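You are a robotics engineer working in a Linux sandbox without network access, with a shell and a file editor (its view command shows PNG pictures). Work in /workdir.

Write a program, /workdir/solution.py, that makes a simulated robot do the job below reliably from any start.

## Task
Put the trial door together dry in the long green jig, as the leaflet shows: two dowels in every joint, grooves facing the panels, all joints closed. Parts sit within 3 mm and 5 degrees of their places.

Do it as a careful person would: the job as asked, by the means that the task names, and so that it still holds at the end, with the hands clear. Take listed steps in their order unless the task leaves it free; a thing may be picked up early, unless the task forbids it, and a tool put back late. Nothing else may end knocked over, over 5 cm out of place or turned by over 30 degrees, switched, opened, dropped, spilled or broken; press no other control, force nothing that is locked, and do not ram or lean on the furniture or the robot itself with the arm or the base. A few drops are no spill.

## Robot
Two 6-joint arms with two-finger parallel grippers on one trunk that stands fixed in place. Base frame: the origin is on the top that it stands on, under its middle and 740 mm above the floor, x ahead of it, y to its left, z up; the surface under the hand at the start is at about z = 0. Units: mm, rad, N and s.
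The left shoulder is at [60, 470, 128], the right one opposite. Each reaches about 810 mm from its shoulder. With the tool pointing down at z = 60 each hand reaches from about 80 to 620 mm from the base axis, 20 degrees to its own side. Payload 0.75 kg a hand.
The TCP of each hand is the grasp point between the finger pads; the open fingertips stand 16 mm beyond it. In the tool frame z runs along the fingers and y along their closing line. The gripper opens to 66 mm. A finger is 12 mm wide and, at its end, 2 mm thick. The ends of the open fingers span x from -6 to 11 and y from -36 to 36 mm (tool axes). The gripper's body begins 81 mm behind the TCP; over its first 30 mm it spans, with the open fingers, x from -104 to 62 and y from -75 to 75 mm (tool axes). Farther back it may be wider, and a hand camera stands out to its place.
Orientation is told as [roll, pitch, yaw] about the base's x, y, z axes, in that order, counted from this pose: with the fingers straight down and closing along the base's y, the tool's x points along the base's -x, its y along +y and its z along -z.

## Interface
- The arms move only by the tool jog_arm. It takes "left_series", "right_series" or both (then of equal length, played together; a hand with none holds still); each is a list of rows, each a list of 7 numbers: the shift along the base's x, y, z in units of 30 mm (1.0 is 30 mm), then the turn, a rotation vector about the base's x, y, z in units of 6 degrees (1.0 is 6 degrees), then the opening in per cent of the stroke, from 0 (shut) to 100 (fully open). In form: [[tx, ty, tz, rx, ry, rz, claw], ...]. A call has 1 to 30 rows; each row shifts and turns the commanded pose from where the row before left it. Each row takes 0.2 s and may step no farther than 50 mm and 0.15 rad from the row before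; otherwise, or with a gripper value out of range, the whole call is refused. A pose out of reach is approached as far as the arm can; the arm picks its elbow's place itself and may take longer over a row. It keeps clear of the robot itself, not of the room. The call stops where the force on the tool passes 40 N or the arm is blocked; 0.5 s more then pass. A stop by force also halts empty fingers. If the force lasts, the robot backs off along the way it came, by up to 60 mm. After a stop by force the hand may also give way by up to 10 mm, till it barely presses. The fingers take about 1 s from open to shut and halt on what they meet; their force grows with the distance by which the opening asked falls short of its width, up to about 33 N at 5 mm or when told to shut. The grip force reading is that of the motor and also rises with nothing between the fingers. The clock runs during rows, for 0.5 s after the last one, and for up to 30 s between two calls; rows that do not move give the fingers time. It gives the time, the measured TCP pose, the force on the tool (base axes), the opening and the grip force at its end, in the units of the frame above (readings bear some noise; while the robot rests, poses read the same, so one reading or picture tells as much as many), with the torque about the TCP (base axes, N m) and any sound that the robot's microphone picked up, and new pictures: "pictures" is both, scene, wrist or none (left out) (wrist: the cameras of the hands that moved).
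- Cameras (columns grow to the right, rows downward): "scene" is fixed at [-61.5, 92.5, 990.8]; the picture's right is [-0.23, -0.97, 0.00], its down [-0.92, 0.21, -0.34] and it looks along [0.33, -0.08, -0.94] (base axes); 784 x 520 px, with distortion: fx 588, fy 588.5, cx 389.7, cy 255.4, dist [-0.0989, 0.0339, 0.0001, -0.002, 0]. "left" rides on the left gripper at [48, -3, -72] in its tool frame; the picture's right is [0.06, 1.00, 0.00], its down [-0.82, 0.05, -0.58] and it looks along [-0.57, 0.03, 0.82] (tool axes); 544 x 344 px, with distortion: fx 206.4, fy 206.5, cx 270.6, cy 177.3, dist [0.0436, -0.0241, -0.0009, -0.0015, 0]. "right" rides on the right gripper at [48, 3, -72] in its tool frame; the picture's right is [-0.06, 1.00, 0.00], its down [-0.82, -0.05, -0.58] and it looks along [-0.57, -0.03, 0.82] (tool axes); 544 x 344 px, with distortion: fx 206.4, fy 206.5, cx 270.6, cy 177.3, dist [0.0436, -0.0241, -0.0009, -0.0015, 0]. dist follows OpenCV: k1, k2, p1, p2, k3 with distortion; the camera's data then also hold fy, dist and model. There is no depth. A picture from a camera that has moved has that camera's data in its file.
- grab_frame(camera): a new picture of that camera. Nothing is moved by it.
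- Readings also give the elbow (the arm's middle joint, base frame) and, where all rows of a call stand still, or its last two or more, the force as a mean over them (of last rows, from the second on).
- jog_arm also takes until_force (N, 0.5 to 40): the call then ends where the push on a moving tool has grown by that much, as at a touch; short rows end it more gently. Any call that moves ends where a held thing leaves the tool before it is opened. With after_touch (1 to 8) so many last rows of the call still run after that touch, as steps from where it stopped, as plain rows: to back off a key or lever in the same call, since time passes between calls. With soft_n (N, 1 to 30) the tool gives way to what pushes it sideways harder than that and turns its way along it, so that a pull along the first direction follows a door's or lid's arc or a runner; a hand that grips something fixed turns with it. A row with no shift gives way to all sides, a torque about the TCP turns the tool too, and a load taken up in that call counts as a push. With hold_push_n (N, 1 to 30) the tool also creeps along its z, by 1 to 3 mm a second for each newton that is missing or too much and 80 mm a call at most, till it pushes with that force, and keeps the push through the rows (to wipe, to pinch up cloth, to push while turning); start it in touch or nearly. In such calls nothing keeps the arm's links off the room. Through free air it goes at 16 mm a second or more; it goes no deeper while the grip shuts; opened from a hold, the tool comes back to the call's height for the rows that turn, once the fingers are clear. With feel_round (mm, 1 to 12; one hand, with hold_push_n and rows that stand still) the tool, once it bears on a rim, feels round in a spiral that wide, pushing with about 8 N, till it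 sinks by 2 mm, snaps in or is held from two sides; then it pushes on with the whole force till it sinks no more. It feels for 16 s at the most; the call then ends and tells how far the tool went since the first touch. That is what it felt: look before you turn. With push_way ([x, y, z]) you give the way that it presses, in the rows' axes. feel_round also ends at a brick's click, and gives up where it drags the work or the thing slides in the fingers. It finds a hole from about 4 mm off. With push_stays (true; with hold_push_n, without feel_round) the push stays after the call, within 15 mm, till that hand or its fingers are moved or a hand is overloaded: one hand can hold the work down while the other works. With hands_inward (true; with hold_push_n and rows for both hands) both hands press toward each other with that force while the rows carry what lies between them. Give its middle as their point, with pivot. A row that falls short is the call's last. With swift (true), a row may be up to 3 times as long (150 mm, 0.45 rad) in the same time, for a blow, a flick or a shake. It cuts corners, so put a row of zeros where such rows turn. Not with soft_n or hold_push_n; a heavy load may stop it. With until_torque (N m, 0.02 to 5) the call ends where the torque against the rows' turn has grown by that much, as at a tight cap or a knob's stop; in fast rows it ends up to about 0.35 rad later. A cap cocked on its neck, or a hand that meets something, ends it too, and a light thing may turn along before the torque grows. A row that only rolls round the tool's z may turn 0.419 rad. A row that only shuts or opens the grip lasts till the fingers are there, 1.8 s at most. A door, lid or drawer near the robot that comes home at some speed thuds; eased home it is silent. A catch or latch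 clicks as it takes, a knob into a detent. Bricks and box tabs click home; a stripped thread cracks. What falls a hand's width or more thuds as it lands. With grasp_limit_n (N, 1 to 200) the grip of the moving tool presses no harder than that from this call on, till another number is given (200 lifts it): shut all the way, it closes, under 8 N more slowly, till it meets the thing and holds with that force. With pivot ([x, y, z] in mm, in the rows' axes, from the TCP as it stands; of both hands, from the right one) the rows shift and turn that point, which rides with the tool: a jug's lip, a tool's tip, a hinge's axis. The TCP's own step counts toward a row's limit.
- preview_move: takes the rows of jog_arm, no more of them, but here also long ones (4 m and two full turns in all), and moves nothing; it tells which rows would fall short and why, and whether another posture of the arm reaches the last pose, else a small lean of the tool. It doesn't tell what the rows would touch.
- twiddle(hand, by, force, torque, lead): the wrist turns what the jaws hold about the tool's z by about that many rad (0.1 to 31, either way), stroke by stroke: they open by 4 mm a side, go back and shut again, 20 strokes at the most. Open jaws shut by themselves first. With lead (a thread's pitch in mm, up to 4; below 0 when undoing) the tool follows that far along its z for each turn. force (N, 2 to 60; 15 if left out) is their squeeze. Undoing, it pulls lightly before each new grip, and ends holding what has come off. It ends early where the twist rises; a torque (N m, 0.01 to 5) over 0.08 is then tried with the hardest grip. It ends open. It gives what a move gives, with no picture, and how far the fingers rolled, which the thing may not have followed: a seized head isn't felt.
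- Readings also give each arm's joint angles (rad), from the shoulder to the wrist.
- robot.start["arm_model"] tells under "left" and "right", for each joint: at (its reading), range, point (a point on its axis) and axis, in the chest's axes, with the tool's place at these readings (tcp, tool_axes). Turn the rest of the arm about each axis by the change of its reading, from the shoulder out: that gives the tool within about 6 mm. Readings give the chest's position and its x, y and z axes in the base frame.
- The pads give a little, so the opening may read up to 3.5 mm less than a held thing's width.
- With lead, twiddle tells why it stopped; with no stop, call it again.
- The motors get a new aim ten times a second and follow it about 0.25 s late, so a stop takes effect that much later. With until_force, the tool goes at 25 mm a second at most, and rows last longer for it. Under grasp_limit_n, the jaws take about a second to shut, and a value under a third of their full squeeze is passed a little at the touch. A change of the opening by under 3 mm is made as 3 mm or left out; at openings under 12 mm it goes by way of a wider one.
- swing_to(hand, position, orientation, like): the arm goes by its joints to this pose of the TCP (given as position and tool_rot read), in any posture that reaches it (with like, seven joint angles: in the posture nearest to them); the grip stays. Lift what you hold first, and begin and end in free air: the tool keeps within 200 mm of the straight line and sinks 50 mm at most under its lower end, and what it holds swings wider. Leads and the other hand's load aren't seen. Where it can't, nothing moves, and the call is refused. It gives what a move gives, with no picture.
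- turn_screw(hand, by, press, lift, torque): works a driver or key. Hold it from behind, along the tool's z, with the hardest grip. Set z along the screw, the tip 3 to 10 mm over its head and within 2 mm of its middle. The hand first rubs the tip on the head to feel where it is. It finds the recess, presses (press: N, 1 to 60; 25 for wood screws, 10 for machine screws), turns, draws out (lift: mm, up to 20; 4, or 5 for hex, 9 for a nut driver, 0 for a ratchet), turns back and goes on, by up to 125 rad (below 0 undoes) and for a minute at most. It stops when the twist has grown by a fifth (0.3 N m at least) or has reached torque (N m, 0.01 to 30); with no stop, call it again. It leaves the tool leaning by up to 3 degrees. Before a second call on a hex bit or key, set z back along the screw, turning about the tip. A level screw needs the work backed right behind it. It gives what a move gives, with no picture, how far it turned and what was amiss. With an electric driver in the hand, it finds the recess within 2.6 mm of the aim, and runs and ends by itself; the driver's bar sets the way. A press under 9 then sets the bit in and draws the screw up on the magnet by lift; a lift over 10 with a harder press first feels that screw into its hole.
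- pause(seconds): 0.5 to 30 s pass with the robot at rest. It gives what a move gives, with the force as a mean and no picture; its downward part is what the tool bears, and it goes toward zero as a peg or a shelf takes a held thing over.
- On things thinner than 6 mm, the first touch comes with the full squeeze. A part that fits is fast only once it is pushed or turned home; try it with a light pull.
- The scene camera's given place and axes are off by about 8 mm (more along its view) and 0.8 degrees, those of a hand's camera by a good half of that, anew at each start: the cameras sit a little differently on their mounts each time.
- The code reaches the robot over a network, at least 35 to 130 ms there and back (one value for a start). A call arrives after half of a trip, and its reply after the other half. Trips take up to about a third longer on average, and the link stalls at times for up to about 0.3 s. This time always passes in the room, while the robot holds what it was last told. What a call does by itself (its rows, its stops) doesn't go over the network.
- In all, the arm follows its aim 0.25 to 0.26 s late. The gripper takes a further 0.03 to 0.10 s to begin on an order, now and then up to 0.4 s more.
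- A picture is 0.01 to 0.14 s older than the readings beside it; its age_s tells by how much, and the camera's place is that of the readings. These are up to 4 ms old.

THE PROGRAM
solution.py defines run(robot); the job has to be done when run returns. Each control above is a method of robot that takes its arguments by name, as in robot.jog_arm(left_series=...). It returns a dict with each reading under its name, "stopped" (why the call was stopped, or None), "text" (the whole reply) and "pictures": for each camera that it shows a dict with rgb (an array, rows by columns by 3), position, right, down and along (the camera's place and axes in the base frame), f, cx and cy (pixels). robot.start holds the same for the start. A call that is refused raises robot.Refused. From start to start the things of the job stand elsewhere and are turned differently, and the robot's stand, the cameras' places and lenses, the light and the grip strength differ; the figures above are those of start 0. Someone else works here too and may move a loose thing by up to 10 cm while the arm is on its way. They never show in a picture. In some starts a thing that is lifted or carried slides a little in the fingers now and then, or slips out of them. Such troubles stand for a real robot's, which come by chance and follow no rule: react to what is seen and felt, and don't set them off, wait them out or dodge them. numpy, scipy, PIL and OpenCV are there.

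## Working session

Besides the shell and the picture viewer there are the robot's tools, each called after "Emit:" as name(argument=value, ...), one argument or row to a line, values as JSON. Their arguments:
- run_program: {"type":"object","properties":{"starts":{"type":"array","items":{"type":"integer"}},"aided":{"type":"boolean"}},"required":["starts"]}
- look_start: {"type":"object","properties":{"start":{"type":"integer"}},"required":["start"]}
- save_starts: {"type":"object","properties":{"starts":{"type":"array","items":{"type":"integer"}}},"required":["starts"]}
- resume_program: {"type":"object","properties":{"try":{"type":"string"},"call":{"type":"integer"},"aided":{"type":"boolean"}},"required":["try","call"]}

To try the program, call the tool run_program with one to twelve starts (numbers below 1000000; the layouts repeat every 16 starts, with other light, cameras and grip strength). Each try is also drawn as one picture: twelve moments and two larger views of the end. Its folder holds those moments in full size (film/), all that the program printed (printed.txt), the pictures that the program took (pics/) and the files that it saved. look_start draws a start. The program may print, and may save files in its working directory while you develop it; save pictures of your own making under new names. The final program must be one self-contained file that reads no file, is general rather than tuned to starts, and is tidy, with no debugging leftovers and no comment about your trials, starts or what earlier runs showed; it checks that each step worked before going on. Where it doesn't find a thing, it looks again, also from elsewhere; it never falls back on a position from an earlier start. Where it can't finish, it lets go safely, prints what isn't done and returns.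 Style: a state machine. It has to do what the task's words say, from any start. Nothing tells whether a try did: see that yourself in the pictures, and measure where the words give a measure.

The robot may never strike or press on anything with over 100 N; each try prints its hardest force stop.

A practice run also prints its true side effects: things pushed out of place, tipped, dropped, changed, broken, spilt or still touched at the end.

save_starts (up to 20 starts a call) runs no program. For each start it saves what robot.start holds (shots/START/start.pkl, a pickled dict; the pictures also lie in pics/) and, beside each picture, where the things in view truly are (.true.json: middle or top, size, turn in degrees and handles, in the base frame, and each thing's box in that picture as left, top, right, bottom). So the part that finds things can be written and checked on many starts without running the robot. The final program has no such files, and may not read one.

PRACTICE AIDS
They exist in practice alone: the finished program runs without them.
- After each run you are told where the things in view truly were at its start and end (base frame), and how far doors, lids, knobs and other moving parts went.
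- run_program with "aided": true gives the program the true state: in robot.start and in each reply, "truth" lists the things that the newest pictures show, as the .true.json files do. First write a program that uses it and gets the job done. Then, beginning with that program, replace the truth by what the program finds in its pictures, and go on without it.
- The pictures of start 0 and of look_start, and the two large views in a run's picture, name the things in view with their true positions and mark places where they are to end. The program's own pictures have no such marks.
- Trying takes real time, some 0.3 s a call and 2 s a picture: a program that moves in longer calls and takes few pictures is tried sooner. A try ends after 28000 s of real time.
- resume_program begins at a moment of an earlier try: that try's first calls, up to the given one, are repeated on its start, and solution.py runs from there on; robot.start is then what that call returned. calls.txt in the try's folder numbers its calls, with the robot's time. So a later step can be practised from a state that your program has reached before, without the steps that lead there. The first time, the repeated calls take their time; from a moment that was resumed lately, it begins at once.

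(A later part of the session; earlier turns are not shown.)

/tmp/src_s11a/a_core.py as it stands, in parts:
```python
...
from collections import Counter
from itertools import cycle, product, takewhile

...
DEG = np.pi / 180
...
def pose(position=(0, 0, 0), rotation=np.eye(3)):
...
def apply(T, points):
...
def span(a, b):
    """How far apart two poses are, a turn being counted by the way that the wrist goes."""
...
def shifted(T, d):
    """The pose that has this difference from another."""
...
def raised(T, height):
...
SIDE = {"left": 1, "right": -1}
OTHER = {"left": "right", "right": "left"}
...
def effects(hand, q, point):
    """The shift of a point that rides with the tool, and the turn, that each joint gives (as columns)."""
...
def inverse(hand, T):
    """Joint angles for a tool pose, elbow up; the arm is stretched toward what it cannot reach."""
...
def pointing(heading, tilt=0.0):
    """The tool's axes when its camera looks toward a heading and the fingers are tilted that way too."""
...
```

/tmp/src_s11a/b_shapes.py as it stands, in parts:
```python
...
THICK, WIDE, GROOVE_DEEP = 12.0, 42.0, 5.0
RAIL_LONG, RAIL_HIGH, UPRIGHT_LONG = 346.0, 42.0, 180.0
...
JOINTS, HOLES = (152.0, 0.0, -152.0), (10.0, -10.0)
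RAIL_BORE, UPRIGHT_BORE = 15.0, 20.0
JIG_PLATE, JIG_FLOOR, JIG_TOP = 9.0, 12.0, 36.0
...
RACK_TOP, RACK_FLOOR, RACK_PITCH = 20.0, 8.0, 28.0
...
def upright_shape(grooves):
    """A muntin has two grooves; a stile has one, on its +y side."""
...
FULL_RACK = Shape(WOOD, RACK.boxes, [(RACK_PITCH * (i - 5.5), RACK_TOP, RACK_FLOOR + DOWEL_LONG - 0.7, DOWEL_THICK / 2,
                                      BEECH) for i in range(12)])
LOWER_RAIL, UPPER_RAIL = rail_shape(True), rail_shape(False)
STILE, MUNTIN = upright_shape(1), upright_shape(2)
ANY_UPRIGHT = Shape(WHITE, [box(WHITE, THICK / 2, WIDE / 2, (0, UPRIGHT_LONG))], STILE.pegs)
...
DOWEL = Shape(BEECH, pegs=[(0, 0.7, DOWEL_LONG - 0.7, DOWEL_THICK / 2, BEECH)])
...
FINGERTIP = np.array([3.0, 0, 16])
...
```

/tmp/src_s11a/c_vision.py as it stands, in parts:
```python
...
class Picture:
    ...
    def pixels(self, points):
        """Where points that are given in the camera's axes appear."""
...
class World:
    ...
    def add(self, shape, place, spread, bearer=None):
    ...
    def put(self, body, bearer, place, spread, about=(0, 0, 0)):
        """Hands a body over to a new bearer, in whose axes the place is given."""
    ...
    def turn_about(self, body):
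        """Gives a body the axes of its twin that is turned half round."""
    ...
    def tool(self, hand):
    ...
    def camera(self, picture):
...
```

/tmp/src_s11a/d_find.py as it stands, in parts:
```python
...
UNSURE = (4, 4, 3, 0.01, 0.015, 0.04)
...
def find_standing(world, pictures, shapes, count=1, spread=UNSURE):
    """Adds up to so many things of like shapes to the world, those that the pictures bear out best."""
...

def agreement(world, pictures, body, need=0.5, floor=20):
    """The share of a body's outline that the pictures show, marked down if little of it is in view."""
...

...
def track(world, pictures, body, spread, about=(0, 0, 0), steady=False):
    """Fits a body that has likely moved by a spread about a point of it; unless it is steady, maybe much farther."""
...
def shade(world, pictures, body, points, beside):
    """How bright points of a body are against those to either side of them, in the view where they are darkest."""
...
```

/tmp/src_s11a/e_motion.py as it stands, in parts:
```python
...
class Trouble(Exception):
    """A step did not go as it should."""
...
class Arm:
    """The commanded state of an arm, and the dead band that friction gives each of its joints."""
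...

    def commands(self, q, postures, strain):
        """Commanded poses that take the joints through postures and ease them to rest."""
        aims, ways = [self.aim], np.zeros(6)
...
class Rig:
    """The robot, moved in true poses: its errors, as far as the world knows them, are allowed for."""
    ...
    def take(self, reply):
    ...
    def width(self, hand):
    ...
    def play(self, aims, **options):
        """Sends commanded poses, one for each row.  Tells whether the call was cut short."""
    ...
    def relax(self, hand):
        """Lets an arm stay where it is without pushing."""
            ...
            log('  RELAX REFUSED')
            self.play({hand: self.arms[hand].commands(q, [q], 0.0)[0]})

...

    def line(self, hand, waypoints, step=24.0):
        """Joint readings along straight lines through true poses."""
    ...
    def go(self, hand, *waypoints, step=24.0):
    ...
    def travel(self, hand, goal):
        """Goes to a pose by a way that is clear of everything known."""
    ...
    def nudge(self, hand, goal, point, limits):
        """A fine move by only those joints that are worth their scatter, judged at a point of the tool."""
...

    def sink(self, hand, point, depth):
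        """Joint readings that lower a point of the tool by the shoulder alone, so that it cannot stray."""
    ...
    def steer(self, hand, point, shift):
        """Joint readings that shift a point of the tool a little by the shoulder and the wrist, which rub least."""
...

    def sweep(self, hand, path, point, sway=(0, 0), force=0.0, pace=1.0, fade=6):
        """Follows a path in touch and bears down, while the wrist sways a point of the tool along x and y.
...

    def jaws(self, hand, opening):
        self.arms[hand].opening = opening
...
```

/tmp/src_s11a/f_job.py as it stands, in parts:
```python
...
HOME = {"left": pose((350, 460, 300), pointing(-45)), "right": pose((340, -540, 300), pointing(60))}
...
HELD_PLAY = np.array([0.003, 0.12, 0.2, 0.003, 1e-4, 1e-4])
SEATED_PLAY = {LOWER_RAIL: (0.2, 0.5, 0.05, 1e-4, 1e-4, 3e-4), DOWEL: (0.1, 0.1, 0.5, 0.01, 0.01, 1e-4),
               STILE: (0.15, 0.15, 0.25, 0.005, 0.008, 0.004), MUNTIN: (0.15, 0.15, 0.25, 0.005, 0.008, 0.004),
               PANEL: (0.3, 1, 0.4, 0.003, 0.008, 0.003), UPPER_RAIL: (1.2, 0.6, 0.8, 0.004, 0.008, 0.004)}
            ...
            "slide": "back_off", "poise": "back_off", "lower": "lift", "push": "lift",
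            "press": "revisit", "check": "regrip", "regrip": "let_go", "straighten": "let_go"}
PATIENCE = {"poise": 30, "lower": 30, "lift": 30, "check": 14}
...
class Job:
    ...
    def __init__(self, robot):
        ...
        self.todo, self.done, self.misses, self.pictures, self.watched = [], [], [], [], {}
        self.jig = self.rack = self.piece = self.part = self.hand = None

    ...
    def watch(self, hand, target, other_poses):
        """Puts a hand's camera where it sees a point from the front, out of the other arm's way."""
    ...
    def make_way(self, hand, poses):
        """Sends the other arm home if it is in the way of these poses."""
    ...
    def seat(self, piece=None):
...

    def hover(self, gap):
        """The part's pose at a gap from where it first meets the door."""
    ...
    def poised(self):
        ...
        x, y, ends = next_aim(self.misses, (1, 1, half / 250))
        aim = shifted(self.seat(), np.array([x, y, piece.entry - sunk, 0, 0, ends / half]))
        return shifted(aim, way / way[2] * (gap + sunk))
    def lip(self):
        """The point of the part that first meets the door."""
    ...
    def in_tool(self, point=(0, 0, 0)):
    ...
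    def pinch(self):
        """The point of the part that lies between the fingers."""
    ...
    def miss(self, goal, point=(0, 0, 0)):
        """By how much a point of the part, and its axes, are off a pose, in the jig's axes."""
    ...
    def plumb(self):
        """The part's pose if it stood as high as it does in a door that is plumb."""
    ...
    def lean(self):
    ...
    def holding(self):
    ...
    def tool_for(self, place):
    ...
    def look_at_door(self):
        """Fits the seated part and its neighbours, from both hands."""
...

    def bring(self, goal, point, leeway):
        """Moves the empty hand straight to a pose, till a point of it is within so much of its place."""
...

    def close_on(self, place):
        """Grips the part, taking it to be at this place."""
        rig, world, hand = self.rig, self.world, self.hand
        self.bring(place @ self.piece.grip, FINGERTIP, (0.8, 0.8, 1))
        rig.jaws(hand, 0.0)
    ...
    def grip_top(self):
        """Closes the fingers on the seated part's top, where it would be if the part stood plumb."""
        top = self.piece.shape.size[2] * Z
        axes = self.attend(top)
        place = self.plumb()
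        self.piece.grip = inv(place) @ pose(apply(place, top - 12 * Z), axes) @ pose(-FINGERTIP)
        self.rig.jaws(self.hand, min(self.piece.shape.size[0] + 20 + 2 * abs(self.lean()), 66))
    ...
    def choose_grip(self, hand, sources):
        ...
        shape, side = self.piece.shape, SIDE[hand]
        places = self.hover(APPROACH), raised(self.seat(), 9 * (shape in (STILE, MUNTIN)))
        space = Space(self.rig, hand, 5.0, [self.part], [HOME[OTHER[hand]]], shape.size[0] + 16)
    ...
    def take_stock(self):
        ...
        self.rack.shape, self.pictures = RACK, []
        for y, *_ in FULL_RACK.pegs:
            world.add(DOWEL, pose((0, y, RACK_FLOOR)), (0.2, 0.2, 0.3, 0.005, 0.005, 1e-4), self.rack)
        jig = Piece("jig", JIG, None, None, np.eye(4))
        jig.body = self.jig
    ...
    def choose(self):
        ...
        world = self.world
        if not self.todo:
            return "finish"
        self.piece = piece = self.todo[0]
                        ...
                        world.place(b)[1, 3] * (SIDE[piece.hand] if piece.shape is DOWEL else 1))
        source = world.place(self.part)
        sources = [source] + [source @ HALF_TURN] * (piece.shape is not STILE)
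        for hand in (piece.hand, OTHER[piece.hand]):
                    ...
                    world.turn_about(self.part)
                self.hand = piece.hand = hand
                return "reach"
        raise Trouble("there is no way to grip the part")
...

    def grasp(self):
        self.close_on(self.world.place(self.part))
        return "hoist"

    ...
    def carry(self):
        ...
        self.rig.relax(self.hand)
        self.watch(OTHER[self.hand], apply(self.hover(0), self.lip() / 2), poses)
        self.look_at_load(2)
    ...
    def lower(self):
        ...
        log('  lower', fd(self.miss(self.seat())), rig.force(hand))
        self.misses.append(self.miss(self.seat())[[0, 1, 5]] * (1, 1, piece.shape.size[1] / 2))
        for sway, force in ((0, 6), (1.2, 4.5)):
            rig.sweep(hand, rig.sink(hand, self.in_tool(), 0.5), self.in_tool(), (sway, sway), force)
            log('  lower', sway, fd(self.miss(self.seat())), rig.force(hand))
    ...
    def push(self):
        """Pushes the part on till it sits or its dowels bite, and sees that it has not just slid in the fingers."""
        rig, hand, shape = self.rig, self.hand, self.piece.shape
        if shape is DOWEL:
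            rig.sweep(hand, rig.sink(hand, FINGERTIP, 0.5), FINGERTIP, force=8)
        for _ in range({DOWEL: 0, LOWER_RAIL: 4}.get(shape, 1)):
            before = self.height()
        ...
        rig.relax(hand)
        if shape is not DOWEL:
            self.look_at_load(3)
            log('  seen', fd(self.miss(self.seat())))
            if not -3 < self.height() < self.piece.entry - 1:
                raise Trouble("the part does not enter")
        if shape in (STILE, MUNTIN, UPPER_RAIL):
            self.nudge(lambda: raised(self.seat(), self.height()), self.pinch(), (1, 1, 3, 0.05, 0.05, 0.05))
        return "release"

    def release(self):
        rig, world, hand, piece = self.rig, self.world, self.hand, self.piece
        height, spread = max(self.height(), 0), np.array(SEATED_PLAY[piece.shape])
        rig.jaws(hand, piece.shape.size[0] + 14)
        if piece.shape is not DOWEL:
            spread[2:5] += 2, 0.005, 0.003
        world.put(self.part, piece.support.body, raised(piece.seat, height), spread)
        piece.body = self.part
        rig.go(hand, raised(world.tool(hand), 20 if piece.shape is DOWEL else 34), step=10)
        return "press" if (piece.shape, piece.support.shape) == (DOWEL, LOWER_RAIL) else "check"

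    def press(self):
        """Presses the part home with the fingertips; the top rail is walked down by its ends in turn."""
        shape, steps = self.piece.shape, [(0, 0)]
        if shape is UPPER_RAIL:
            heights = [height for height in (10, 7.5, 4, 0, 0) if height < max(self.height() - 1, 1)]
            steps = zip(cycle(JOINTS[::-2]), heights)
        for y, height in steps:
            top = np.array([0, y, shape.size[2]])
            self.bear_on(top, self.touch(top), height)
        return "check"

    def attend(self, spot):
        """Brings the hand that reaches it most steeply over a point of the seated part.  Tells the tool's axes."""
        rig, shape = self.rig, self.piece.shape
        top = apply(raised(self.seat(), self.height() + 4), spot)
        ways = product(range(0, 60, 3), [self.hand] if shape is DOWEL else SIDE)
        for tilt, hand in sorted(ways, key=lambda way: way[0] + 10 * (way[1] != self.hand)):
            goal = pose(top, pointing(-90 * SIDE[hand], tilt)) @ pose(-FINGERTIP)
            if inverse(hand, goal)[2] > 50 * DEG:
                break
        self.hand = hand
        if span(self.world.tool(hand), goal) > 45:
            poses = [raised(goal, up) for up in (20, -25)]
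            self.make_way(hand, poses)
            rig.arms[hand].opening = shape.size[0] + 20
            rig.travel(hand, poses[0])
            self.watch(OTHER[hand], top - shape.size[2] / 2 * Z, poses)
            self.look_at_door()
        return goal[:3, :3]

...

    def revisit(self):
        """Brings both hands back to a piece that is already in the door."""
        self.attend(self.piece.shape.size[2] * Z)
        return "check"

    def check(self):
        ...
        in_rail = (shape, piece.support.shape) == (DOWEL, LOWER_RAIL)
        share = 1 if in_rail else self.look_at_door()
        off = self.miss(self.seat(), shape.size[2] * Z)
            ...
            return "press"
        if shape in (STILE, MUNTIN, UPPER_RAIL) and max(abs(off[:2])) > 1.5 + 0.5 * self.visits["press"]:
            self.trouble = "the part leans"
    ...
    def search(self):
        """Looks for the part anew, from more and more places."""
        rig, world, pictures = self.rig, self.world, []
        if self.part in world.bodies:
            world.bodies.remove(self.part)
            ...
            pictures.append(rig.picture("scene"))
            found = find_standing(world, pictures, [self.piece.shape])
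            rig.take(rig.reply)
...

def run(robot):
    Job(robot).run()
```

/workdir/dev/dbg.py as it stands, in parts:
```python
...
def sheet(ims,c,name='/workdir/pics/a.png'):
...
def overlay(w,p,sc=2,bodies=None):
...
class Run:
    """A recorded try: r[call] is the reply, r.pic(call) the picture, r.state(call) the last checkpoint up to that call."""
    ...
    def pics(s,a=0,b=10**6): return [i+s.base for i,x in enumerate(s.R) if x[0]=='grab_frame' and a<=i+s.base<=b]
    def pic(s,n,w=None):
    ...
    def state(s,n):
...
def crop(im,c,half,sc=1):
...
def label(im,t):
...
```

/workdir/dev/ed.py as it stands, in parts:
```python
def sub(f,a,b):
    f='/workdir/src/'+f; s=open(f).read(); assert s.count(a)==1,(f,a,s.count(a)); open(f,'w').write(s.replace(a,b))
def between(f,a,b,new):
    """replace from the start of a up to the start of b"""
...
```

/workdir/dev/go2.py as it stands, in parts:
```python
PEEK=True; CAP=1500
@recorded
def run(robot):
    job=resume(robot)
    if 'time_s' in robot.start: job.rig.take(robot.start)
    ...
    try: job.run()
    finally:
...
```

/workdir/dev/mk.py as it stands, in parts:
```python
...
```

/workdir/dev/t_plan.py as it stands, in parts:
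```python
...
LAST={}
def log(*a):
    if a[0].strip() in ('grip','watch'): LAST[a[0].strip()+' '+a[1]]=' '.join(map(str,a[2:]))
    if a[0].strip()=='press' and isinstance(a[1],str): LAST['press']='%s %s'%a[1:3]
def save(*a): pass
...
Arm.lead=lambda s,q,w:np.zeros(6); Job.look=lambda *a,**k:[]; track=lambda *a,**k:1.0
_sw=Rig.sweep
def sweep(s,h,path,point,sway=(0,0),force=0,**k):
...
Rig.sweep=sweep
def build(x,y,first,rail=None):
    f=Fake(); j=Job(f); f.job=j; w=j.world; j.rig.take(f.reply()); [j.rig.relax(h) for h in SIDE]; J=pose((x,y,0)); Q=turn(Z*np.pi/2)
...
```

```bash
cd /workdir && cat > /tmp/e1.py <<'E'
exec(open('/workdir/dev/ed.py').read())
m='e_motion.py'; j='f_job.py'
sub('b_shapes.py','RAIL_BORE, UPRIGHT_BORE = 15.0, 20.0','RAIL_BORE, UPRIGHT_BORE = 15.0, 21.0')
sub('a_core.py','from itertools import cycle, product, takewhile','from itertools import product, takewhile')
sub(m,'def commands(self, q, postures, strain):\n        """Commanded poses that take the joints through postures and ease them to rest."""',
 'def commands(self, q, postures, strain=0.0):\n        """Commanded poses that take the joints through postures and ease them to rest; a strain makes them push."""')
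between(m,"            self.play({hand: self.arms[hand].commands(q, [q], 0.0)[0]})","    def line(self",'''            self.play({hand: self.arms[hand].commands(q, [q])})

    def drive(self, aims):
        if self.play(aims):
            for hand in aims:
                self.relax(hand)
            raise Trouble("a move was cut short")

    def follow(self, paths):
        """Takes one arm or both through lists of joint readings."""
        self.drive({hand: self.arms[hand].commands(self.world.q[hand], path) for hand, path in paths.items()})

''')
between(m,"    def sweep(self","    def jaws(self",'''    def stroke(self, hand, path, point, sway=(), force=0.0, pace=1.0):
        """Commands to follow a path in touch and bear down.

        Meanwhile a point of the tool sways along x and y, and about z and y, by as many of these as are given.
        """
        gains, sway = self.effects(hand, point), np.pad(sway, (0, 4 - len(sway)))
        moves = np.vstack([np.pad(inv(gains[[0, 1, 5], 3:]).T, ((0, 0), (3, 0))), inv(gains)[:, 4]])
        path = [*path] + [path[-1]] * (26 - len(path) if sway.any() else 3 * bool(force))
        k = np.arange(1, len(path) + 1)[:, None]
        figure = np.sin(pace * k * (1.1, 0.75, 0.55, 1.1)) * np.minimum(np.minimum(k, k[::-1] - 1) / 6, 1) * sway
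        return self.arms[hand].commands(self.world.q[hand], path + figure @ moves, -gains[2] * Arm.GIVE * force)

    def sweep(self, hand, *stroke, **how):
        self.drive({hand: self.stroke(hand, *stroke, **how)})

''')
s=open('/workdir/src/'+m).read()+'''

class Touch:
    """A hand's fingertips on a point of a seated part, which belongs at a level and leans by so much."""

    def __init__(self, rig, hand, tip, level, lean):
        self.rig, self.hand, self.tip, self.lean, self.drift = rig, hand, tip, lean, np.zeros(2)
        self.aim = np.append(apply(rig.world.tool(hand), tip)[:2] - lean, level)

    def off(self):
        return apply(self.rig.world.tool(self.hand), self.tip) - self.aim

    def stroke(self, sway, force):
        """Commands for a round of pressing, which also steers the door toward plumb."""
        off = self.off()[:2]
        self.drift = np.clip(self.drift + 0.2 * (off - self.lean), -2, 2) * any(sway)
        self.lean = self.lean - np.clip(0.6 * self.lean, -1.5, 1.5)
        shift = np.append(-np.clip(0.6 * off, -1.5, 1.5) - self.drift, -0.5)
        return self.rig.stroke(self.hand, [self.rig.steer(self.hand, self.tip, shift)], self.tip, sway, force)
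'''
open('/workdir/src/'+m,'w').write(s)

sub(j,'''    def hover(self, gap):''','''    def mouth(self):
        """The seat that the part is aimed at: the top rail's goes with the uprights' lean."""
        if self.piece.shape is not UPPER_RAIL:
            return self.seat()
        leans = [apply(self.world.place(p.body) - self.seat(p), UPRIGHT_LONG * Z) for p in self.done if p.shape in UPRIGHTS]
        return pose(np.median(leans, 0) * (1, 1, 0)) @ self.seat()

    def hover(self, gap):''')
sub('b_shapes.py','STILE, MUNTIN = upright_shape(1), upright_shape(2)','STILE, MUNTIN = UPRIGHTS = upright_shape(1), upright_shape(2)')
sub(j,'aim = shifted(self.seat(), np.array([x, y,','aim = shifted(self.mouth(), np.array([x, y,')
sub(j,'self.misses.append(self.miss(self.seat())','self.misses.append(self.miss(self.mouth())')
sub(j,'9 * (shape in (STILE, MUNTIN))','9 * (shape in UPRIGHTS)')
sub(j,'''        for sway, force in ((0, 6), (1.2, 4.5)):
            rig.sweep(hand, rig.sink(hand, self.in_tool(), 0.5), self.in_tool(), (sway, sway), force)''',
'''        for sway, force in (((), 6), ((1.2, 1.2, DEG * (piece.shape is UPPER_RAIL)), 4.5)):
            rig.sweep(hand, rig.sink(hand, self.in_tool(), 0.5), self.in_tool(), sway, force)''')
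sub(j,'''        if shape is DOWEL:
            rig.sweep(hand, rig.sink(hand, FINGERTIP, 0.5), FINGERTIP, force=8)
        for _ in range({DOWEL: 0, LOWER_RAIL: 4}.get(shape, 1)):''','''        if shape in (DOWEL, UPPER_RAIL):
            rig.sweep(hand, rig.sink(hand, FINGERTIP, 0.5), FINGERTIP, () if shape is DOWEL else (0, 2, DEG), 8)
        for _ in range({DOWEL: 0, UPPER_RAIL: 0, LOWER_RAIL: 4}.get(shape, 1)):''')
sub(j,'''        if shape in (STILE, MUNTIN, UPPER_RAIL):
            self.nudge(lambda: raised(self.seat(), self.height()), self.pinch(), (1, 1, 3, 0.05, 0.05, 0.05))''',
'''        if shape in (*UPRIGHTS, UPPER_RAIL):
            goal = pose(self.miss(self.seat())[:3] * (0, shape is UPPER_RAIL, 1)) @ self.seat()
            self.nudge(lambda: goal, self.pinch(), (1, 1, 3, 0.05, 0.05, 0.05))''')
sub(j,'''        self.watch(OTHER[self.hand], apply(self.hover(0), self.lip() / 2), poses)''',
'''        sight = -70 * SIDE[self.hand] * Y if self.piece.shape is UPPER_RAIL else self.lip() / 2
        self.watch(OTHER[self.hand], apply(self.hover(0), sight), poses)''')
between(j,'    def release(self):','    def revisit(self):','''    def release(self):
        rig, hand, piece = self.rig, self.hand, self.piece
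        self.lodge(self.height())
        rig.jaws(hand, piece.shape.size[0] + 14)
        rig.go(hand, raised(self.world.tool(hand), 20 if piece.shape is DOWEL else 34), step=10)
        return "press" if (piece.shape, piece.support.shape) == (DOWEL, LOWER_RAIL) else "check"

    def press(self):
        """Presses the part home with the fingertips; the top rail takes a hand at each end."""
        rig, shape = self.rig, self.piece.shape
        if shape is UPPER_RAIL:
            spots = {hand: RAIL_HIGH * Z + side * JOINTS[0] * Y for hand, side in SIDE.items()}
            for hand, spot in spots.items():
                rig.arms[hand].opening = THICK + 20
                rig.travel(hand, raised(self.overhead(hand, spot), 20))
            self.look_at_door()
        else:
            self.attend()
            spots = {self.hand: shape.size[2] * Z}
        touches = [self.touch(hand, spot) for hand, spot in spots.items()]
        peek(self)
        try:
            self.bear_on(touches)
        finally:
            self.lift_off(touches)
        self.lodge(0)
        return "check"

    def lodge(self, height):
        """Takes the part to stand in the door at about this height over its seat."""
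        piece = self.piece
        spread = SEATED_PLAY[piece.shape] + np.array([0, 0, 2, 0.005, 0.003, 0]) * (piece.shape is not DOWEL)
        self.world.put(self.part, piece.support.body, raised(piece.seat, max(height, 0)), spread)
        piece.body = self.part

    def overhead(self, hand, spot):
        """The steepest pose in which a hand has its fingertips just over a point of the seated part."""
        top = apply(raised(self.seat(), self.height() + 4), spot)
        poses = [pose(top, pointing(-90 * SIDE[hand], tilt)) @ pose(-FINGERTIP) for tilt in range(0, 60, 3)]
        return next((T for T in poses if inverse(hand, T)[2] > 50 * DEG), poses[-1])

    def attend(self):
        """Brings the hand that reaches it most steeply over the seated part, and has the other watch."""
        rig, shape = self.rig, self.piece.shape
        goals = {hand: self.overhead(hand, shape.size[2] * Z) for hand in ([self.hand] if shape is DOWEL else SIDE)}
        self.hand = hand = min(goals, key=lambda hand: np.arccos(-goals[hand][2, 2]) + 10 * DEG * (hand != self.hand))
        if span(self.world.tool(hand), goals[hand]) > 45:
            poses = [raised(goals[hand], up) for up in (20, -25)]
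            self.make_way(hand, poses)
            rig.arms[hand].opening = shape.size[0] + 20
            rig.travel(hand, poses[0])
            self.watch(OTHER[hand], apply(self.plumb(), shape.size[2] / 2 * Z), poses)
            self.look_at_door()

    def touch(self, hand, spot):
        """Sets a hand's fingertips on a point of the part; they stand apart where the door would rock away."""
        rig, world, piece, axes = self.rig, self.world, self.piece, self.overhead(hand, spot)[:3, :3]
        dowel = piece.shape is DOWEL
        top = apply(raised(self.seat(), self.height()) if dowel else world.place(self.part), spot)
        opening, edge = (7.0, 5.0) if not dowel else (0.0, 3.5) if piece.support.shape is LOWER_RAIL else (3.0, 4.2)
        tip = FINGERTIP + X * min(-30 * axes[2, 0], edge)
        rig.jaws(hand, opening)
        way = rig.effects(hand, tip)[:3, 1]
        rig.bring(hand, pose(top + 4 * way / way[2], axes) @ pose(-tip), tip, (0.6, 0.8 if dowel else 1.5, 1.5))
        rig.follow({hand: rig.sink(hand, tip, (apply(world.tool(hand), tip) - top)[2])})
        log('  touch', hand, round(tip[0], 1), rig.width(hand), apply(world.tool(hand), tip) - top)
        return Touch(rig, hand, tip, apply(self.seat(), spot)[2], self.miss(self.seat(), spot)[:2] * (not dowel))

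    def bear_on(self, touches):
        """Presses harder and harder, swaying so that no dowel jams, till the part sinks no more near its seat."""
        shape, force = self.piece.shape, 10
        if shape is UPPER_RAIL:
            sway, enough, hardest = (0, 2.5, 0, 1.5 * DEG), 28, min(28 + 2 * self.visits["press"], 34)
        else:
            sway = (0, 1.6) if shape is not DOWEL else (0.8, 1.1) if self.piece.support.shape is LOWER_RAIL else (0.5, 2)
            enough, hardest = 16, min(22 + 3 * self.visits["press"], 30)
        heights = np.array([touch.off()[2] for touch in touches])
        for _ in range(16):
            before, eased = heights, 3 * np.clip(heights.max() - heights - 2.5, 0, 2)
            self.rig.drive({touch.hand: touch.stroke(sway, force - less) for touch, less in zip(touches, eased)})
            heights = np.array([touch.off()[2] for touch in touches])
            log('  press', force, *[(t.hand[0] + ' %s %s') % (t.off(), self.rig.force(t.hand).round()) for t in touches]); peek(self)
            if heights.min() < -3.5:
                raise Trouble("the fingers found nothing to press on")
            if force >= enough and heights.max() < 3.2 and (before - heights).max() < 0.4:
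                return
            if (before - heights).max() < 4 or heights.max() < 3:
                force = min(force + (4 if force < 18 else 3), hardest)
        raise Trouble("the part does not go home")

    def lift_off(self, touches):
        """Eases the press and takes the fingertips off the part without dragging it."""
        rig, height = self.rig, np.mean([touch.off()[2] for touch in touches])
        if -3.5 < height < self.height() + 3:
            rig.drive({touch.hand: touch.stroke((), 5) for touch in touches})
            self.lodge(height - 1)
        for touch in touches:
            rig.relax(touch.hand)
            log('  left at', touch.off())
        rig.follow({touch.hand: rig.sink(touch.hand, touch.tip, -8) for touch in touches})
        rig.follow({touch.hand: rig.line(touch.hand, [raised(self.world.tool(touch.hand), 12 + max(self.height() - height, 0))], 8)
                    for touch in touches})

''')
sub(j,'''        self.attend(self.piece.shape.size[2] * Z)
        return "check"''','''        if self.piece.shape is not UPPER_RAIL:
            self.attend()
        return "check"''')
sub(j,'''        top = self.piece.shape.size[2] * Z
        axes = self.attend(top)
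        place = self.plumb()
''','''        self.attend()
        top, place = self.piece.shape.size[2] * Z, self.plumb()
        axes = self.overhead(self.hand, top)[:3, :3]
''')
between(j,'    def bring(self, goal, point, leeway):','    def close_on(self','')
sub(j,'self.bring(place @ self.piece.grip,','rig.bring(hand, place @ self.piece.grip,')
sub(m,'    def sink(self','''    def bring(self, hand, goal, point, leeway):
        """Moves an empty hand straight to a pose, till a point of it is within so much of its place."""
        self.go(hand, goal, step=7)
        for _ in range(5):
            if (np.abs(apply(goal, point) - apply(self.world.tool(hand), point)) < leeway).all():
                return
            self.nudge(hand, goal, point, (*leeway, 0.025, 0.025, 0.025))

    def sink(self''')
sub(j,'''        share = 1 if in_rail else self.look_at_door()''','''        if shape is UPPER_RAIL:
            for hand, side in SIDE.items():
                self.watch(hand, apply(self.seat(), 70 * side * Y - 30 * Z), [])
        share = 1 if in_rail else self.look_at_door()''')
sub(j,"if shape in (STILE, MUNTIN, UPPER_RAIL) and max","if shape in (*UPRIGHTS, UPPER_RAIL) and max")
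E
python3 /tmp/e1.py && python3 - <<'E'
import re
s=open('/workdir/dev/t_plan.py').read()
a=s.index('_sw=Rig.sweep'); b=s.index('def build')
s=s[:a]+'''_sw=Rig.stroke
def stroke(s,h,path,point,sway=(),force=0,**k):
    j=s.robot.job
    if force and j.state!='lower' and (j.state=='press' or j.piece.shape not in (DOWEL,UPPER_RAIL)): path=s.line(h,[raised(s.world.tool(h),-j.height()*(.3 if j.piece.shape in UPRIGHTS else 1) if j.state!='press' else apply(j.seat(),j.piece.shape.size[2]*Z)[2]-apply(s.world.tool(h),point)[2])])
    return _sw(s,h,path,point,sway)
Rig.stroke=stroke
'''+s[b:]
s=s.replace("if a[0].strip()=='press' and isinstance(a[1],str): LAST['press']='%s %s'%a[1:3]","if a[0].strip()=='touch': LAST['touch '+a[1]]=str(a[2])")
open('/workdir/dev/t_plan.py','w').write(s)
E
(timeout 250 python3 dev/t_plan.py 324 -3 right > /tmp/a.txt 2>&1 & timeout 250 python3 dev/t_plan.py 320 99 left > /tmp/b.txt 2>&1; wait); tail -22 /tmp/a.txt; tail -22 /tmp/b.txt
```

```text
right stile                  t= 526 cpu= 10 grip left 20 0 57 39.6 51; watch right 180 57 72 34
right stile                  t= 582 cpu= 10 watch left 180 45 72 12; touch right 3.0
right panel                  t= 657 cpu= 12 grip right 20 0 15 30.6 51; watch left 180 45 72 12
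muntin                       t= 732 cpu= 13 grip left 20 0 12 17.2 50; watch right 180 45 72 34
muntin                       t= 765 cpu= 13 watch right 180 45 72 34; touch left 8.0
left panel                   t= 837 cpu= 15 grip right 12 0 45 6.2 42; watch left 180 45 72 12
left stile                   t= 916 cpu= 17 grip left 20 0 0 14.9 77; watch right 180 45 72 34
left stile                   t= 944 cpu= 17 touch left 3.0
dowel in the left stile      t= 990 cpu= 19 grip left 11 0 0 4.7 58; watch right 180 45 72 12
dowel in the left stile      t=1018 cpu= 19 touch left 3.0
dowel in the left stile      t=1067 cpu= 20 grip left 11 0 0 4.7 64; watch right 180 45 72 12
dowel in the left stile      t=1095 cpu= 20 touch left 3.0
dowel in the muntin          t=1139 cpu= 21 grip left 11 0 27 4.1 47; watch right 180 45 72 12
dowel in the muntin          t=1167 cpu= 21 touch left 7.2
dowel in the muntin          t=1210 cpu= 21 grip left 11 0 24 4.2 49; watch right 180 45 72 12
dowel in the muntin          t=1237 cpu= 21 touch left 7.2
dowel in the right stile     t=1277 cpu= 22 grip right 11 0 0 4.7 60; watch left 180 45 72 12
dowel in the right stile     t=1305 cpu= 22 touch right 3.0
dowel in the right stile     t=1348 cpu= 23 grip right 11 0 0 4.7 65; watch left 180 45 72 12
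dowel in the right stile     t=1375 cpu= 23 touch right 3.0
top rail                     t=1439 cpu= 25 grip right 20 0 27 13.5 49; watch left 180 45 72 34; watch right 180 45 72 34
top rail                     t=1566 cpu= 26 touch left 3.0; touch right 3.0; watch left 180 45 72 34; watch right 180 45 72 34
left stile                   t= 507 cpu= 10 grip left 20 0 0 42.0 87; watch right 180 45 72 12
left stile                   t= 534 cpu= 10 touch left 3.0
left panel                   t= 598 cpu= 11 grip right 20 0 51 21.5 49; watch left 210 22 60 12
muntin                       t= 679 cpu= 14 grip left 20 0 6 14.5 49; watch right 180 45 72 12
muntin                       t= 707 cpu= 14 touch left 3.0
right panel                  t= 778 cpu= 16 grip right 20 0 18 51.0 51; watch left 180 45 72 34
right stile                  t= 864 cpu= 20 grip left 20 0 39 3.6 46; watch right 180 45 72 12
right stile                  t= 921 cpu= 21 watch left 180 45 72 12; touch right 8.0
dowel in the left stile      t= 952 cpu= 21 grip left 11 0 0 4.7 80; watch right 180 45 72 12
dowel in the left stile      t= 979 cpu= 21 touch left 3.0
dowel in the left stile      t=1029 cpu= 22 grip left 11 0 0 4.7 83; watch right 180 45 82 12
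dowel in the left stile      t=1057 cpu= 22 touch left 3.0
dowel in the muntin          t=1107 cpu= 23 grip left 11 0 6 4.5 51; watch right 180 45 72 12
dowel in the muntin          t=1134 cpu= 23 touch left 6.1
dowel in the muntin          t=1178 cpu= 24 grip left 11 0 0 4.7 50; watch right 180 45 72 12
dowel in the muntin          t=1205 cpu= 24 touch left 3.0
dowel in the right stile     t=1243 cpu= 25 grip right 11 0 15 4.4 48; watch left 180 45 72 12
dowel in the right stile     t=1271 cpu= 25 touch right 7.2
dowel in the right stile     t=1313 cpu= 25 grip right 11 0 12 4.4 51; watch left 180 45 72 12
dowel in the right stile     t=1340 cpu= 25 touch right 7.2
top rail                     t=1399 cpu= 27 grip right 20 15 42 13.4 44; watch left 180 57 48 34; watch right 180 45 72 34
top rail                     t=1520 cpu= 28 touch left 3.0; touch right 8.0; watch left 180 57 48 34; watch right 180 45 72 34
```

```bash
cd /workdir && cat > /tmp/e2.py <<'E'
exec(open('/workdir/dev/ed.py').read())
m='e_motion.py'; j='f_job.py'
sub(j,'''"regrip": "let_go", "straighten": "let_go"}''','''"regrip": "let_go", "straighten": "let_go",
            "give_up": "withdraw", "withdraw": "retire", "retire": "report"}''')
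sub(j,"self.jig = self.rack = self.piece = self.part = self.hand = None","self.jig = self.rack = self.piece = self.part = self.source = self.hand = None")
sub(j,'''        for y, *_ in FULL_RACK.pegs:
            world.add(DOWEL, pose((0, y, RACK_FLOOR)), (0.2, 0.2, 0.3, 0.005, 0.005, 1e-4), self.rack)
''','''        fill_rack(world, [], self.rack)
''')
sub('d_find.py','def agreement(','''def fill_rack(world, pictures, rack):
    """Adds a dowel to the world for each hole of the rack that does not show dark."""
    world.bodies = [body for body in world.bodies if body.bearer is not rack]
    shades = {y: shade(world, pictures, rack, [(0, y + d, RACK_TOP) for d in (-1, 1)], 7 * X) for y, *_ in FULL_RACK.pegs}
    log('  rack', np.round(list(shades.values()), 2))
    return [world.add(DOWEL, pose((0, y, RACK_FLOOR)), (0.2, 0.2, 0.3, 0.005, 0.005, 1e-4), rack)
            for y in shades if shades[y] > 0.55]


def agreement(''')
sub(j,'''        if not self.todo:
            return "finish"''','''        if not self.todo:
            return "retire"''')
sub(j,'''                self.hand = piece.hand = hand
                return "reach"''','''                self.source, self.hand, piece.hand = source, hand, hand
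                return "reach"''')
sub(j,'''    def grasp(self):
        self.close_on(self.world.place(self.part))''','''    def grasp(self):
        self.source = self.world.place(self.part)
        self.close_on(self.source)''')
sub(j,'''        source = world.place(self.part)
        sources =''','''        self.source = source = world.place(self.part)
        sources =''')
between(j,'''            found = find_standing(world, pictures, [self.piece.shape])''','''def run(robot):''','''            shape = self.piece.shape
            found = fill_rack(world, pictures, self.rack) if shape is DOWEL else find_standing(world, pictures, [shape])
            rig.take(rig.reply)
            if found:
                if shape is STILE and world.place(found[0])[:3, 1] @ self.source[:3, 1] < 0:
                    world.turn_about(found[0])
                return "choose"
        raise Trouble("the part cannot be found")

    # -- states that end

    def give_up(self):
        """Takes a part that is still in the hand back to where it came from."""
        rig, hand = self.rig, self.hand
        if self.holding() and not self.piece.body:
            goal = self.tool_for(self.source)
            rig.go(hand, raised(self.world.tool(hand), 20), step=5)
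            self.make_way(hand, [goal, raised(goal, 60)])
            rig.travel(hand, raised(goal, 50))
            rig.bring(hand, raised(goal, 36), self.in_tool(), (0.6, 0.6, 2))
            rig.go(hand, raised(goal, 1), step=3)
        return "withdraw"

    def withdraw(self):
        if self.holding():
            self.world.put(self.part, None, self.world.place(self.part), UNSURE)
            self.rig.jaws(self.hand, self.part.shape.size[0] + 16)
            self.rig.go(self.hand, raised(self.world.tool(self.hand), 45), step=10)
        return "retire"

    def retire(self):
        for hand in SIDE:
            self.rig.travel(hand, HOME[hand])
        return "report"

    def report(self):
        if self.done and not self.todo:
            print("The door is together.")
        else:
            print("Not done:", ", ".join(piece.name for piece in self.todo) or "the whole door", f"({self.trouble})")


''')
E
python3 /tmp/e2.py && cat > dev/t_rack.py <<'E'
exec(open('/workdir/dev/dbg.py').read())
log=print
r=Run('033_start23'); j=r.state(296); w=j.world
P=[r.pic(n,w) for n in r.pics(271,296)]
print(len(P)); fill_rack(w,P[:7],j.rack); fill_rack(w,P,j.rack)
for p in P: print(p.hand,end=' '); fill_rack(w,[p],j.rack)
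for run,a in (('033_start17',682),('033_start24',554),('033_start19',468)):
    r=Run(run); j=r.state(a); w=j.world
    P=[r.pic(n,w) for n in r.pics(a+1,a+26)]
    fill_rack(w,P[:7],j.rack); fill_rack(w,P,j.rack)
E
python3 dev/t_rack.py
```

```text
13
  rack [0.36 0.75 0.65 0.76 0.74 0.76 0.71 0.52 0.42 0.32 0.28 0.35]
  rack [0.36 0.75 0.65 0.76 0.74 0.76 0.71 0.46 0.42 0.32 0.28 0.35]
left   rack [1.   1.   1.   1.   1.   1.   1.   1.   1.   0.52 0.28 0.35]
left   rack [0.9  0.85 0.78 0.76 0.74 0.76 0.71 1.   1.   1.   1.   1.  ]
left   rack [1.   1.   1.   1.   1.   1.   1.   0.52 0.64 0.6  0.53 0.51]
right   rack [0.55 1.   1.   1.   1.   1.   1.   1.   1.   1.   1.   1.  ]
right   rack [1.   1.   1.   1.   0.9  0.81 0.84 0.78 0.79 0.81 0.78 0.86]
right   rack [1. 1. 1. 1. 1. 1. 1. 1. 1. 1. 1. 1.]
None   rack [0.36 0.75 0.65 0.85 0.85 0.96 0.78 0.88 0.42 0.32 0.33 0.53]
left   rack [1. 1. 1. 1. 1. 1. 1. 1. 1. 1. 1. 1.]
left   rack [1. 1. 1. 1. 1. 1. 1. 1. 1. 1. 1. 1.]
left   rack [1.   1.   1.   1.   1.   1.   1.   0.46 0.6  0.55 0.52 0.47]
right   rack [1. 1. 1. 1. 1. 1. 1. 1. 1. 1. 1. 1.]
right   rack [1. 1. 1. 1. 1. 1. 1. 1. 1. 1. 1. 1.]
None   rack [0.36 0.75 0.67 0.85 0.84 0.96 0.77 0.88 0.43 0.32 0.33 0.53]
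  rack [0.31 0.36 0.88 0.81 0.79 0.77 0.66 0.64 0.32 0.44 0.37 0.42]
  rack [0.31 0.36 0.44 0.55 0.47 0.46 0.45 0.49 0.32 0.41 0.37 0.41]
  rack [0.43 0.4  0.71 0.58 0.58 0.79 0.72 0.83 0.58 0.38 0.37 0.35]
  rack [0.22 0.24 0.48 0.49 0.44 0.55 0.45 0.42 0.22 0.2  0.31 0.26]
  rack [0.24 0.25 0.58 0.63 0.56 0.48 0.46 0.47 0.27 0.32 0.3  0.32]
  rack [0.24 0.25 0.58 0.63 0.56 0.48 0.46 0.47 0.27 0.32 0.3  0.32]
```

```bash
cd /workdir && cat > /tmp/e3.py <<'E'
exec(open('/workdir/dev/ed.py').read())
m='e_motion.py'; j='f_job.py'
between('d_find.py','def fill_rack(','def agreement(','')
sub(j,'''        fill_rack(world, [], self.rack)
''','''        for y, *_ in FULL_RACK.pegs:
            world.add(DOWEL, pose((0, y, RACK_FLOOR)), RACKED_PLAY, self.rack)
''')
sub(j,'SEATED_PLAY = {','RACKED_PLAY = (0.2, 0.2, 0.3, 0.005, 0.005, 1e-4)\nSEATED_PLAY = {')
between(j,'''            shape = self.piece.shape
            found = fill''','''        raise Trouble("the part cannot be found")''','''            if shape is not DOWEL:
                found = find_standing(world, pictures, [shape])
            elif track(world, pictures, self.rack, (0.5, 0.2, 0.1, 1e-4, 1e-4, 0.002)) > 0.5:
                found = [world.add(DOWEL, pose(hole), RACKED_PLAY, self.rack)]
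            rig.take(rig.reply)
            if found:
                if shape is STILE and world.place(found[0])[:3, 1] @ self.source[:3, 1] < 0:
                    world.turn_about(found[0])
                return "choose"
''')
sub(j,'''        """Looks for the part anew, from more and more places."""
        rig, world, pictures = self.rig, self.world, []
''','''        """Looks for the part anew, from more and more places; a dowel is found by its rack."""
        rig, world, shape, pictures, found = self.rig, self.world, self.piece.shape, [], []
        hole = (inv(world.place(self.rack)) @ self.source)[:3, 3]
''')
E
python3 /tmp/e3.py && rm dev/t_rack.py && timeout 250 python3 dev/t_plan.py 324 47 left | tail -3 && sed -i 's/CAP=1500/CAP=1500; PEEK=False/' dev/go2.py && cat dev/go2.py && python3 - <<'E'
exec(open('/workdir/dev/dbg.py').read())
r=Run('033_start27'); j=r.state(826); print(j.state,j.piece.name,[ (p.name,p.seat[2,3],p.entry) for p in j.todo], j.height())
E
```

```text
top rail                     t=1384 cpu= 24 grip right 20 0 36 13.2 47; watch left 180 57 60 34; watch right 180 45 72 34
top rail                     t=1508 cpu= 25 touch left 3.0; touch right 7.7; watch left 180 57 60 34; watch right 180 45 72 34
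The door is together.
PEEK=True; CAP=1500; PEEK=False
@recorded
def run(robot):
    job=resume(robot)
    if 'time_s' in robot.start: job.rig.take(robot.start)
    job.todo=[p for p in job.todo if p not in job.done]
    try: job.run()
    finally:
        print('state',job.state,job.piece and job.piece.name,'done',len(job.done))
press dowel in the muntin [('dowel in the muntin', np.float64(160.0), np.float64(20.05000000000001)), ('dowel in the muntin', np.float64(160.0), np.float64(20.05000000000001)), ('dowel in the right stile', np.float64(160.0), np.float64(20.05000000000001)), ('dowel in the right stile', np.float64(160.0), np.float64(20.05000000000001)), ('left stile', np.float64(42.0), 20.0), ('muntin', np.float64(42.0), 20.0), ('right stile', np.float64(42.0), 20.0), ('top rail', np.float64(222.0), 15.0)] 13.95654583722179
```

```bash
cd /workdir && cat > dev/go2.py <<'E'
CAP=1500
@recorded
def run(robot):
    job=resume(robot)
    if 'time_s' in robot.start: job.rig.take(robot.start)
    job.todo=[p for p in job.todo if p not in job.done]
    for p in job.todo+job.done:
        if p.name.startswith('dowel in'): p.seat[2,3]=159; p.entry=21
    job.todo[-1].entry=14
    try: job.run()
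    finally:
        print('state',job.state,job.piece and job.piece.name,'done',len(job.done))
E
python3 dev/mk.py dev/go2.py 033_start27 826
```

```text
(no output)
```

Emit:
resume_program(
  try="033_start27",
  call=826,
)

```text
start 27: the program ran to its end; ended at 1958 s after 79 calls; force stops 1, the hardest at 40 N; side effects: door dowel is still touched; picture: runs/036_start27/film.png
truly, at the start (base frame, mm): 
truly, at the end (base frame, mm): 
Not done: dowel in the muntin, dowel in the muntin, dowel in the right stile, dowel in the right stile, top rail (the part is not home)
state None dowel in the muntin done 14
```

```bash
cd /workdir; dev/lr 036_start27 826 1000 190 | grep -v "CHECKPOINT $" | grep -v "wider\|look \["
```

```text
[826] ## press dowel in the muntin t=1787
[829] touch left 7.2 3.0 [-0.91 0.07 2.13]
[830] press 10 l [ 1.46 -2.45 15.24] [ 1. -2. 15.]
[831] press 14 l [ 1.07 -0.75 14.26] [ 4. -6. 17.]
[832] press 18 l [ 1.36 -0.88 11.25] [ 1. -0. 17.]
[833] press 21 l [-0.19 1.79 9.77] [-4. 5. 11.]
[834] press 24 l [ 0.61 -0.05 1.75] [-1. 2. 19.]
[835] STOP stopped in row 18 (left hand): the force on the tool passed its limit at 40 N (the readings are from after the stop); the commanded pose is now the me
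[838] left at [-0.17 -0.09 2.19]
[840] TROUBLE press a move was cut short
[840] ## revisit dowel in the muntin t=1834
[840] ## check dowel in the muntin t=1834
[842] look door 0.58
[842] RESULT dowel in the muntin [ 0.15 0.33 1.86 -0.52 0.25 -0. ] 0.58 0.3
[842] ## press dowel in the muntin t=1834
[846] touch left 7.2 3.0 [ 0.03 -0.42 0.52]
[847] press 10 l [ 2.45 -0.37 1.91] [-0. 1. 13.]
[848] press 14 l [ 2.44 -0.27 -11.27] [-1. 3. 6.]
[849] left at [ 1.67 -0.16 -10.69]
[851] TROUBLE press the fingers found nothing to press on
[851] ## revisit dowel in the muntin t=1858
[851] ## check dowel in the muntin t=1858
[853] look door 0.03
[853] RESULT dowel in the muntin [ 0.13 0.33 1.86 -0.52 0.21 0. ] 0.03 0.9
[853] ## press dowel in the muntin t=1858
[861] touch left 7.2 5.1 [-0.47 -0.64 -3.61]
[862] press 10 l [ 1.36 -0.28 -11.44] [ 2. -3. 10.]
[863] left at [ 0.93 0.21 -10.61]
[865] TROUBLE press the fingers found nothing to press on
[865] ## revisit dowel in the muntin t=1881
[865] ## check dowel in the muntin t=1881
[867] look door 0.03
[867] RESULT dowel in the muntin [ 0.12 0.33 1.86 -0.52 0.2 0. ] 0.03 0.6
[867] ## press dowel in the muntin t=1881
[871] touch left 7.2 5.1 [-0.3 -0.29 -1.28]
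[872] press 10 l [ 2.17 -0.31 -11.4 ] [-2. 3. 3.]
[873] left at [ 1.4 -0.05 -11.16]
[875] TROUBLE press the fingers found nothing to press on
[875] ## revisit dowel in the muntin t=1899
[875] ## check dowel in the muntin t=1899
[877] look door 0.03
[877] RESULT dowel in the muntin [ 0.12 0.33 1.86 -0.52 0.19 0. ] 0.03 0.5
[877] ## press dowel in the muntin t=1899
[882] touch left 7.2 5.1 [-0.67 -0.73 -2.55]
[883] press 10 l [ 2.55 -0.82 -11.41] [ 3. -3. 11.]
[884] left at [ 2.29 -0.26 -10.5 ]
[886] TROUBLE press the fingers found nothing to press on
[886] ## revisit dowel in the muntin t=1918
[886] ## check dowel in the muntin t=1918
[888] look door 0.05
[888] RESULT dowel in the muntin [ 0.12 0.33 1.86 -0.52 0.19 0. ] 0.05 0.5
[888] ## press dowel in the muntin t=1918
[896] touch left 7.2 5.1 [ 0.11 -1.09 -3.44]
[897] press 10 l [ 1.53 -0.62 -11.11] [-3. 4. 2.]
[898] left at [ 1.04 0.03 -10.51]
[900] TROUBLE press the fingers found nothing to press on
[900] ## revisit dowel in the muntin t=1941
[900] ## check dowel in the muntin t=1941
[902] look door 0.21
[902] RESULT dowel in the muntin [ 0.11 0.33 1.86 -0.52 0.18 0. ] 0.21 0.7
[902] ## give_up dowel in the muntin t=1941
[902] ## withdraw dowel in the muntin t=1941
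[902] ## retire dowel in the muntin t=1941
[905] ## report dowel in the muntin t=1958
[905] real 307.6649215221405
```

```bash
cd /workdir && cat > dev/zz.py <<'E'
"""zz.py run cols scale half call[o]...: upright crops round the top of the present piece's seat"""
exec(open('/workdir/dev/dbg.py').read())
r=Run(sys.argv[1]); ims=[]; sc=float(sys.argv[3]); half=int(sys.argv[4])
for a in sys.argv[5:]:
    n=int(a.rstrip('o')); j=r.state(n+1 if n+1 in r.ck else n); w=j.world; p=r.pic(n,w)
    c=p.pixels(apply(inv(w.camera(p)[0])@j.seat(),j.piece.shape.size[2]*Z))
    im=overlay(w,p,sc) if a.endswith('o') else cv2.resize(p.rgb,None,fx=sc,fy=sc,interpolation=cv2.INTER_CUBIC)
    ims.append(label(crop(im,c,(half,half),sc)[::-1,::-1],n))
sheet(ims,int(sys.argv[2]))
E
python3 dev/zz.py 036_start27 4 4 55 841o 842o 852o 853o 841 842 901 902; python3 - <<'E'
exec(open('/workdir/dev/dbg.py').read())
r=Run('036_start27')
for n in range(829,851): d=r[n]; print(n,d['call'],d['left_grip_width'],d['left_gripper_force'],d['left_ft_force'])
E
```

```text
829 jog_arm 3.0 0.1 [-3.4, 4.8, 0.4]
830 jog_arm 3.0 0.1 [1.3, -2.6, 15.4]
831 jog_arm 3.0 0.0 [3.1, -5.7, 16.5]
832 jog_arm 3.0 0.1 [1.1, -1.1, 16.8]
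833 jog_arm 3.0 0.0 [-4.6, 5.6, 10.6]
834 jog_arm 3.0 0.2 [-2.4, 2.1, 18.4]
835 jog_arm 3.0 0.1 [3.6, -2.7, 8.7]
836 swing_to 3.0 0.0 [-5.7, 5.9, -6.3]
837 jog_arm 3.2 0.7 [-0.7, 1.4, 6.6]
838 swing_to 3.0 0.0 [-3.0, 4.4, -4.2]
839 jog_arm 3.0 0.0 [4.2, -6.2, 2.2]
840 jog_arm 3.0 0.1 [-7.2, 8.4, -6.0]
841 grab_frame 3.0 0.1 [-7.2, 8.4, -6.0]
842 grab_frame 3.0 0.1 [-7.2, 8.4, -6.0]
843 jog_arm 3.0 0.1 [-7.2, 9.4, -6.9]
844 jog_arm 3.0 0.1 [8.3, -10.3, 6.1]
845 jog_arm 3.0 0.1 [-0.2, 0.1, -1.9]
846 jog_arm 3.0 0.0 [-3.5, 5.7, -0.7]
847 jog_arm 3.0 0.0 [0.7, 0.6, 13.7]
848 jog_arm 5.1 11.7 [-0.7, 0.8, 6.6]
849 swing_to 5.1 11.2 [-5.6, 7.4, -8.4]
850 jog_arm 5.1 11.9 [0.0, -1.1, -8.0]
```

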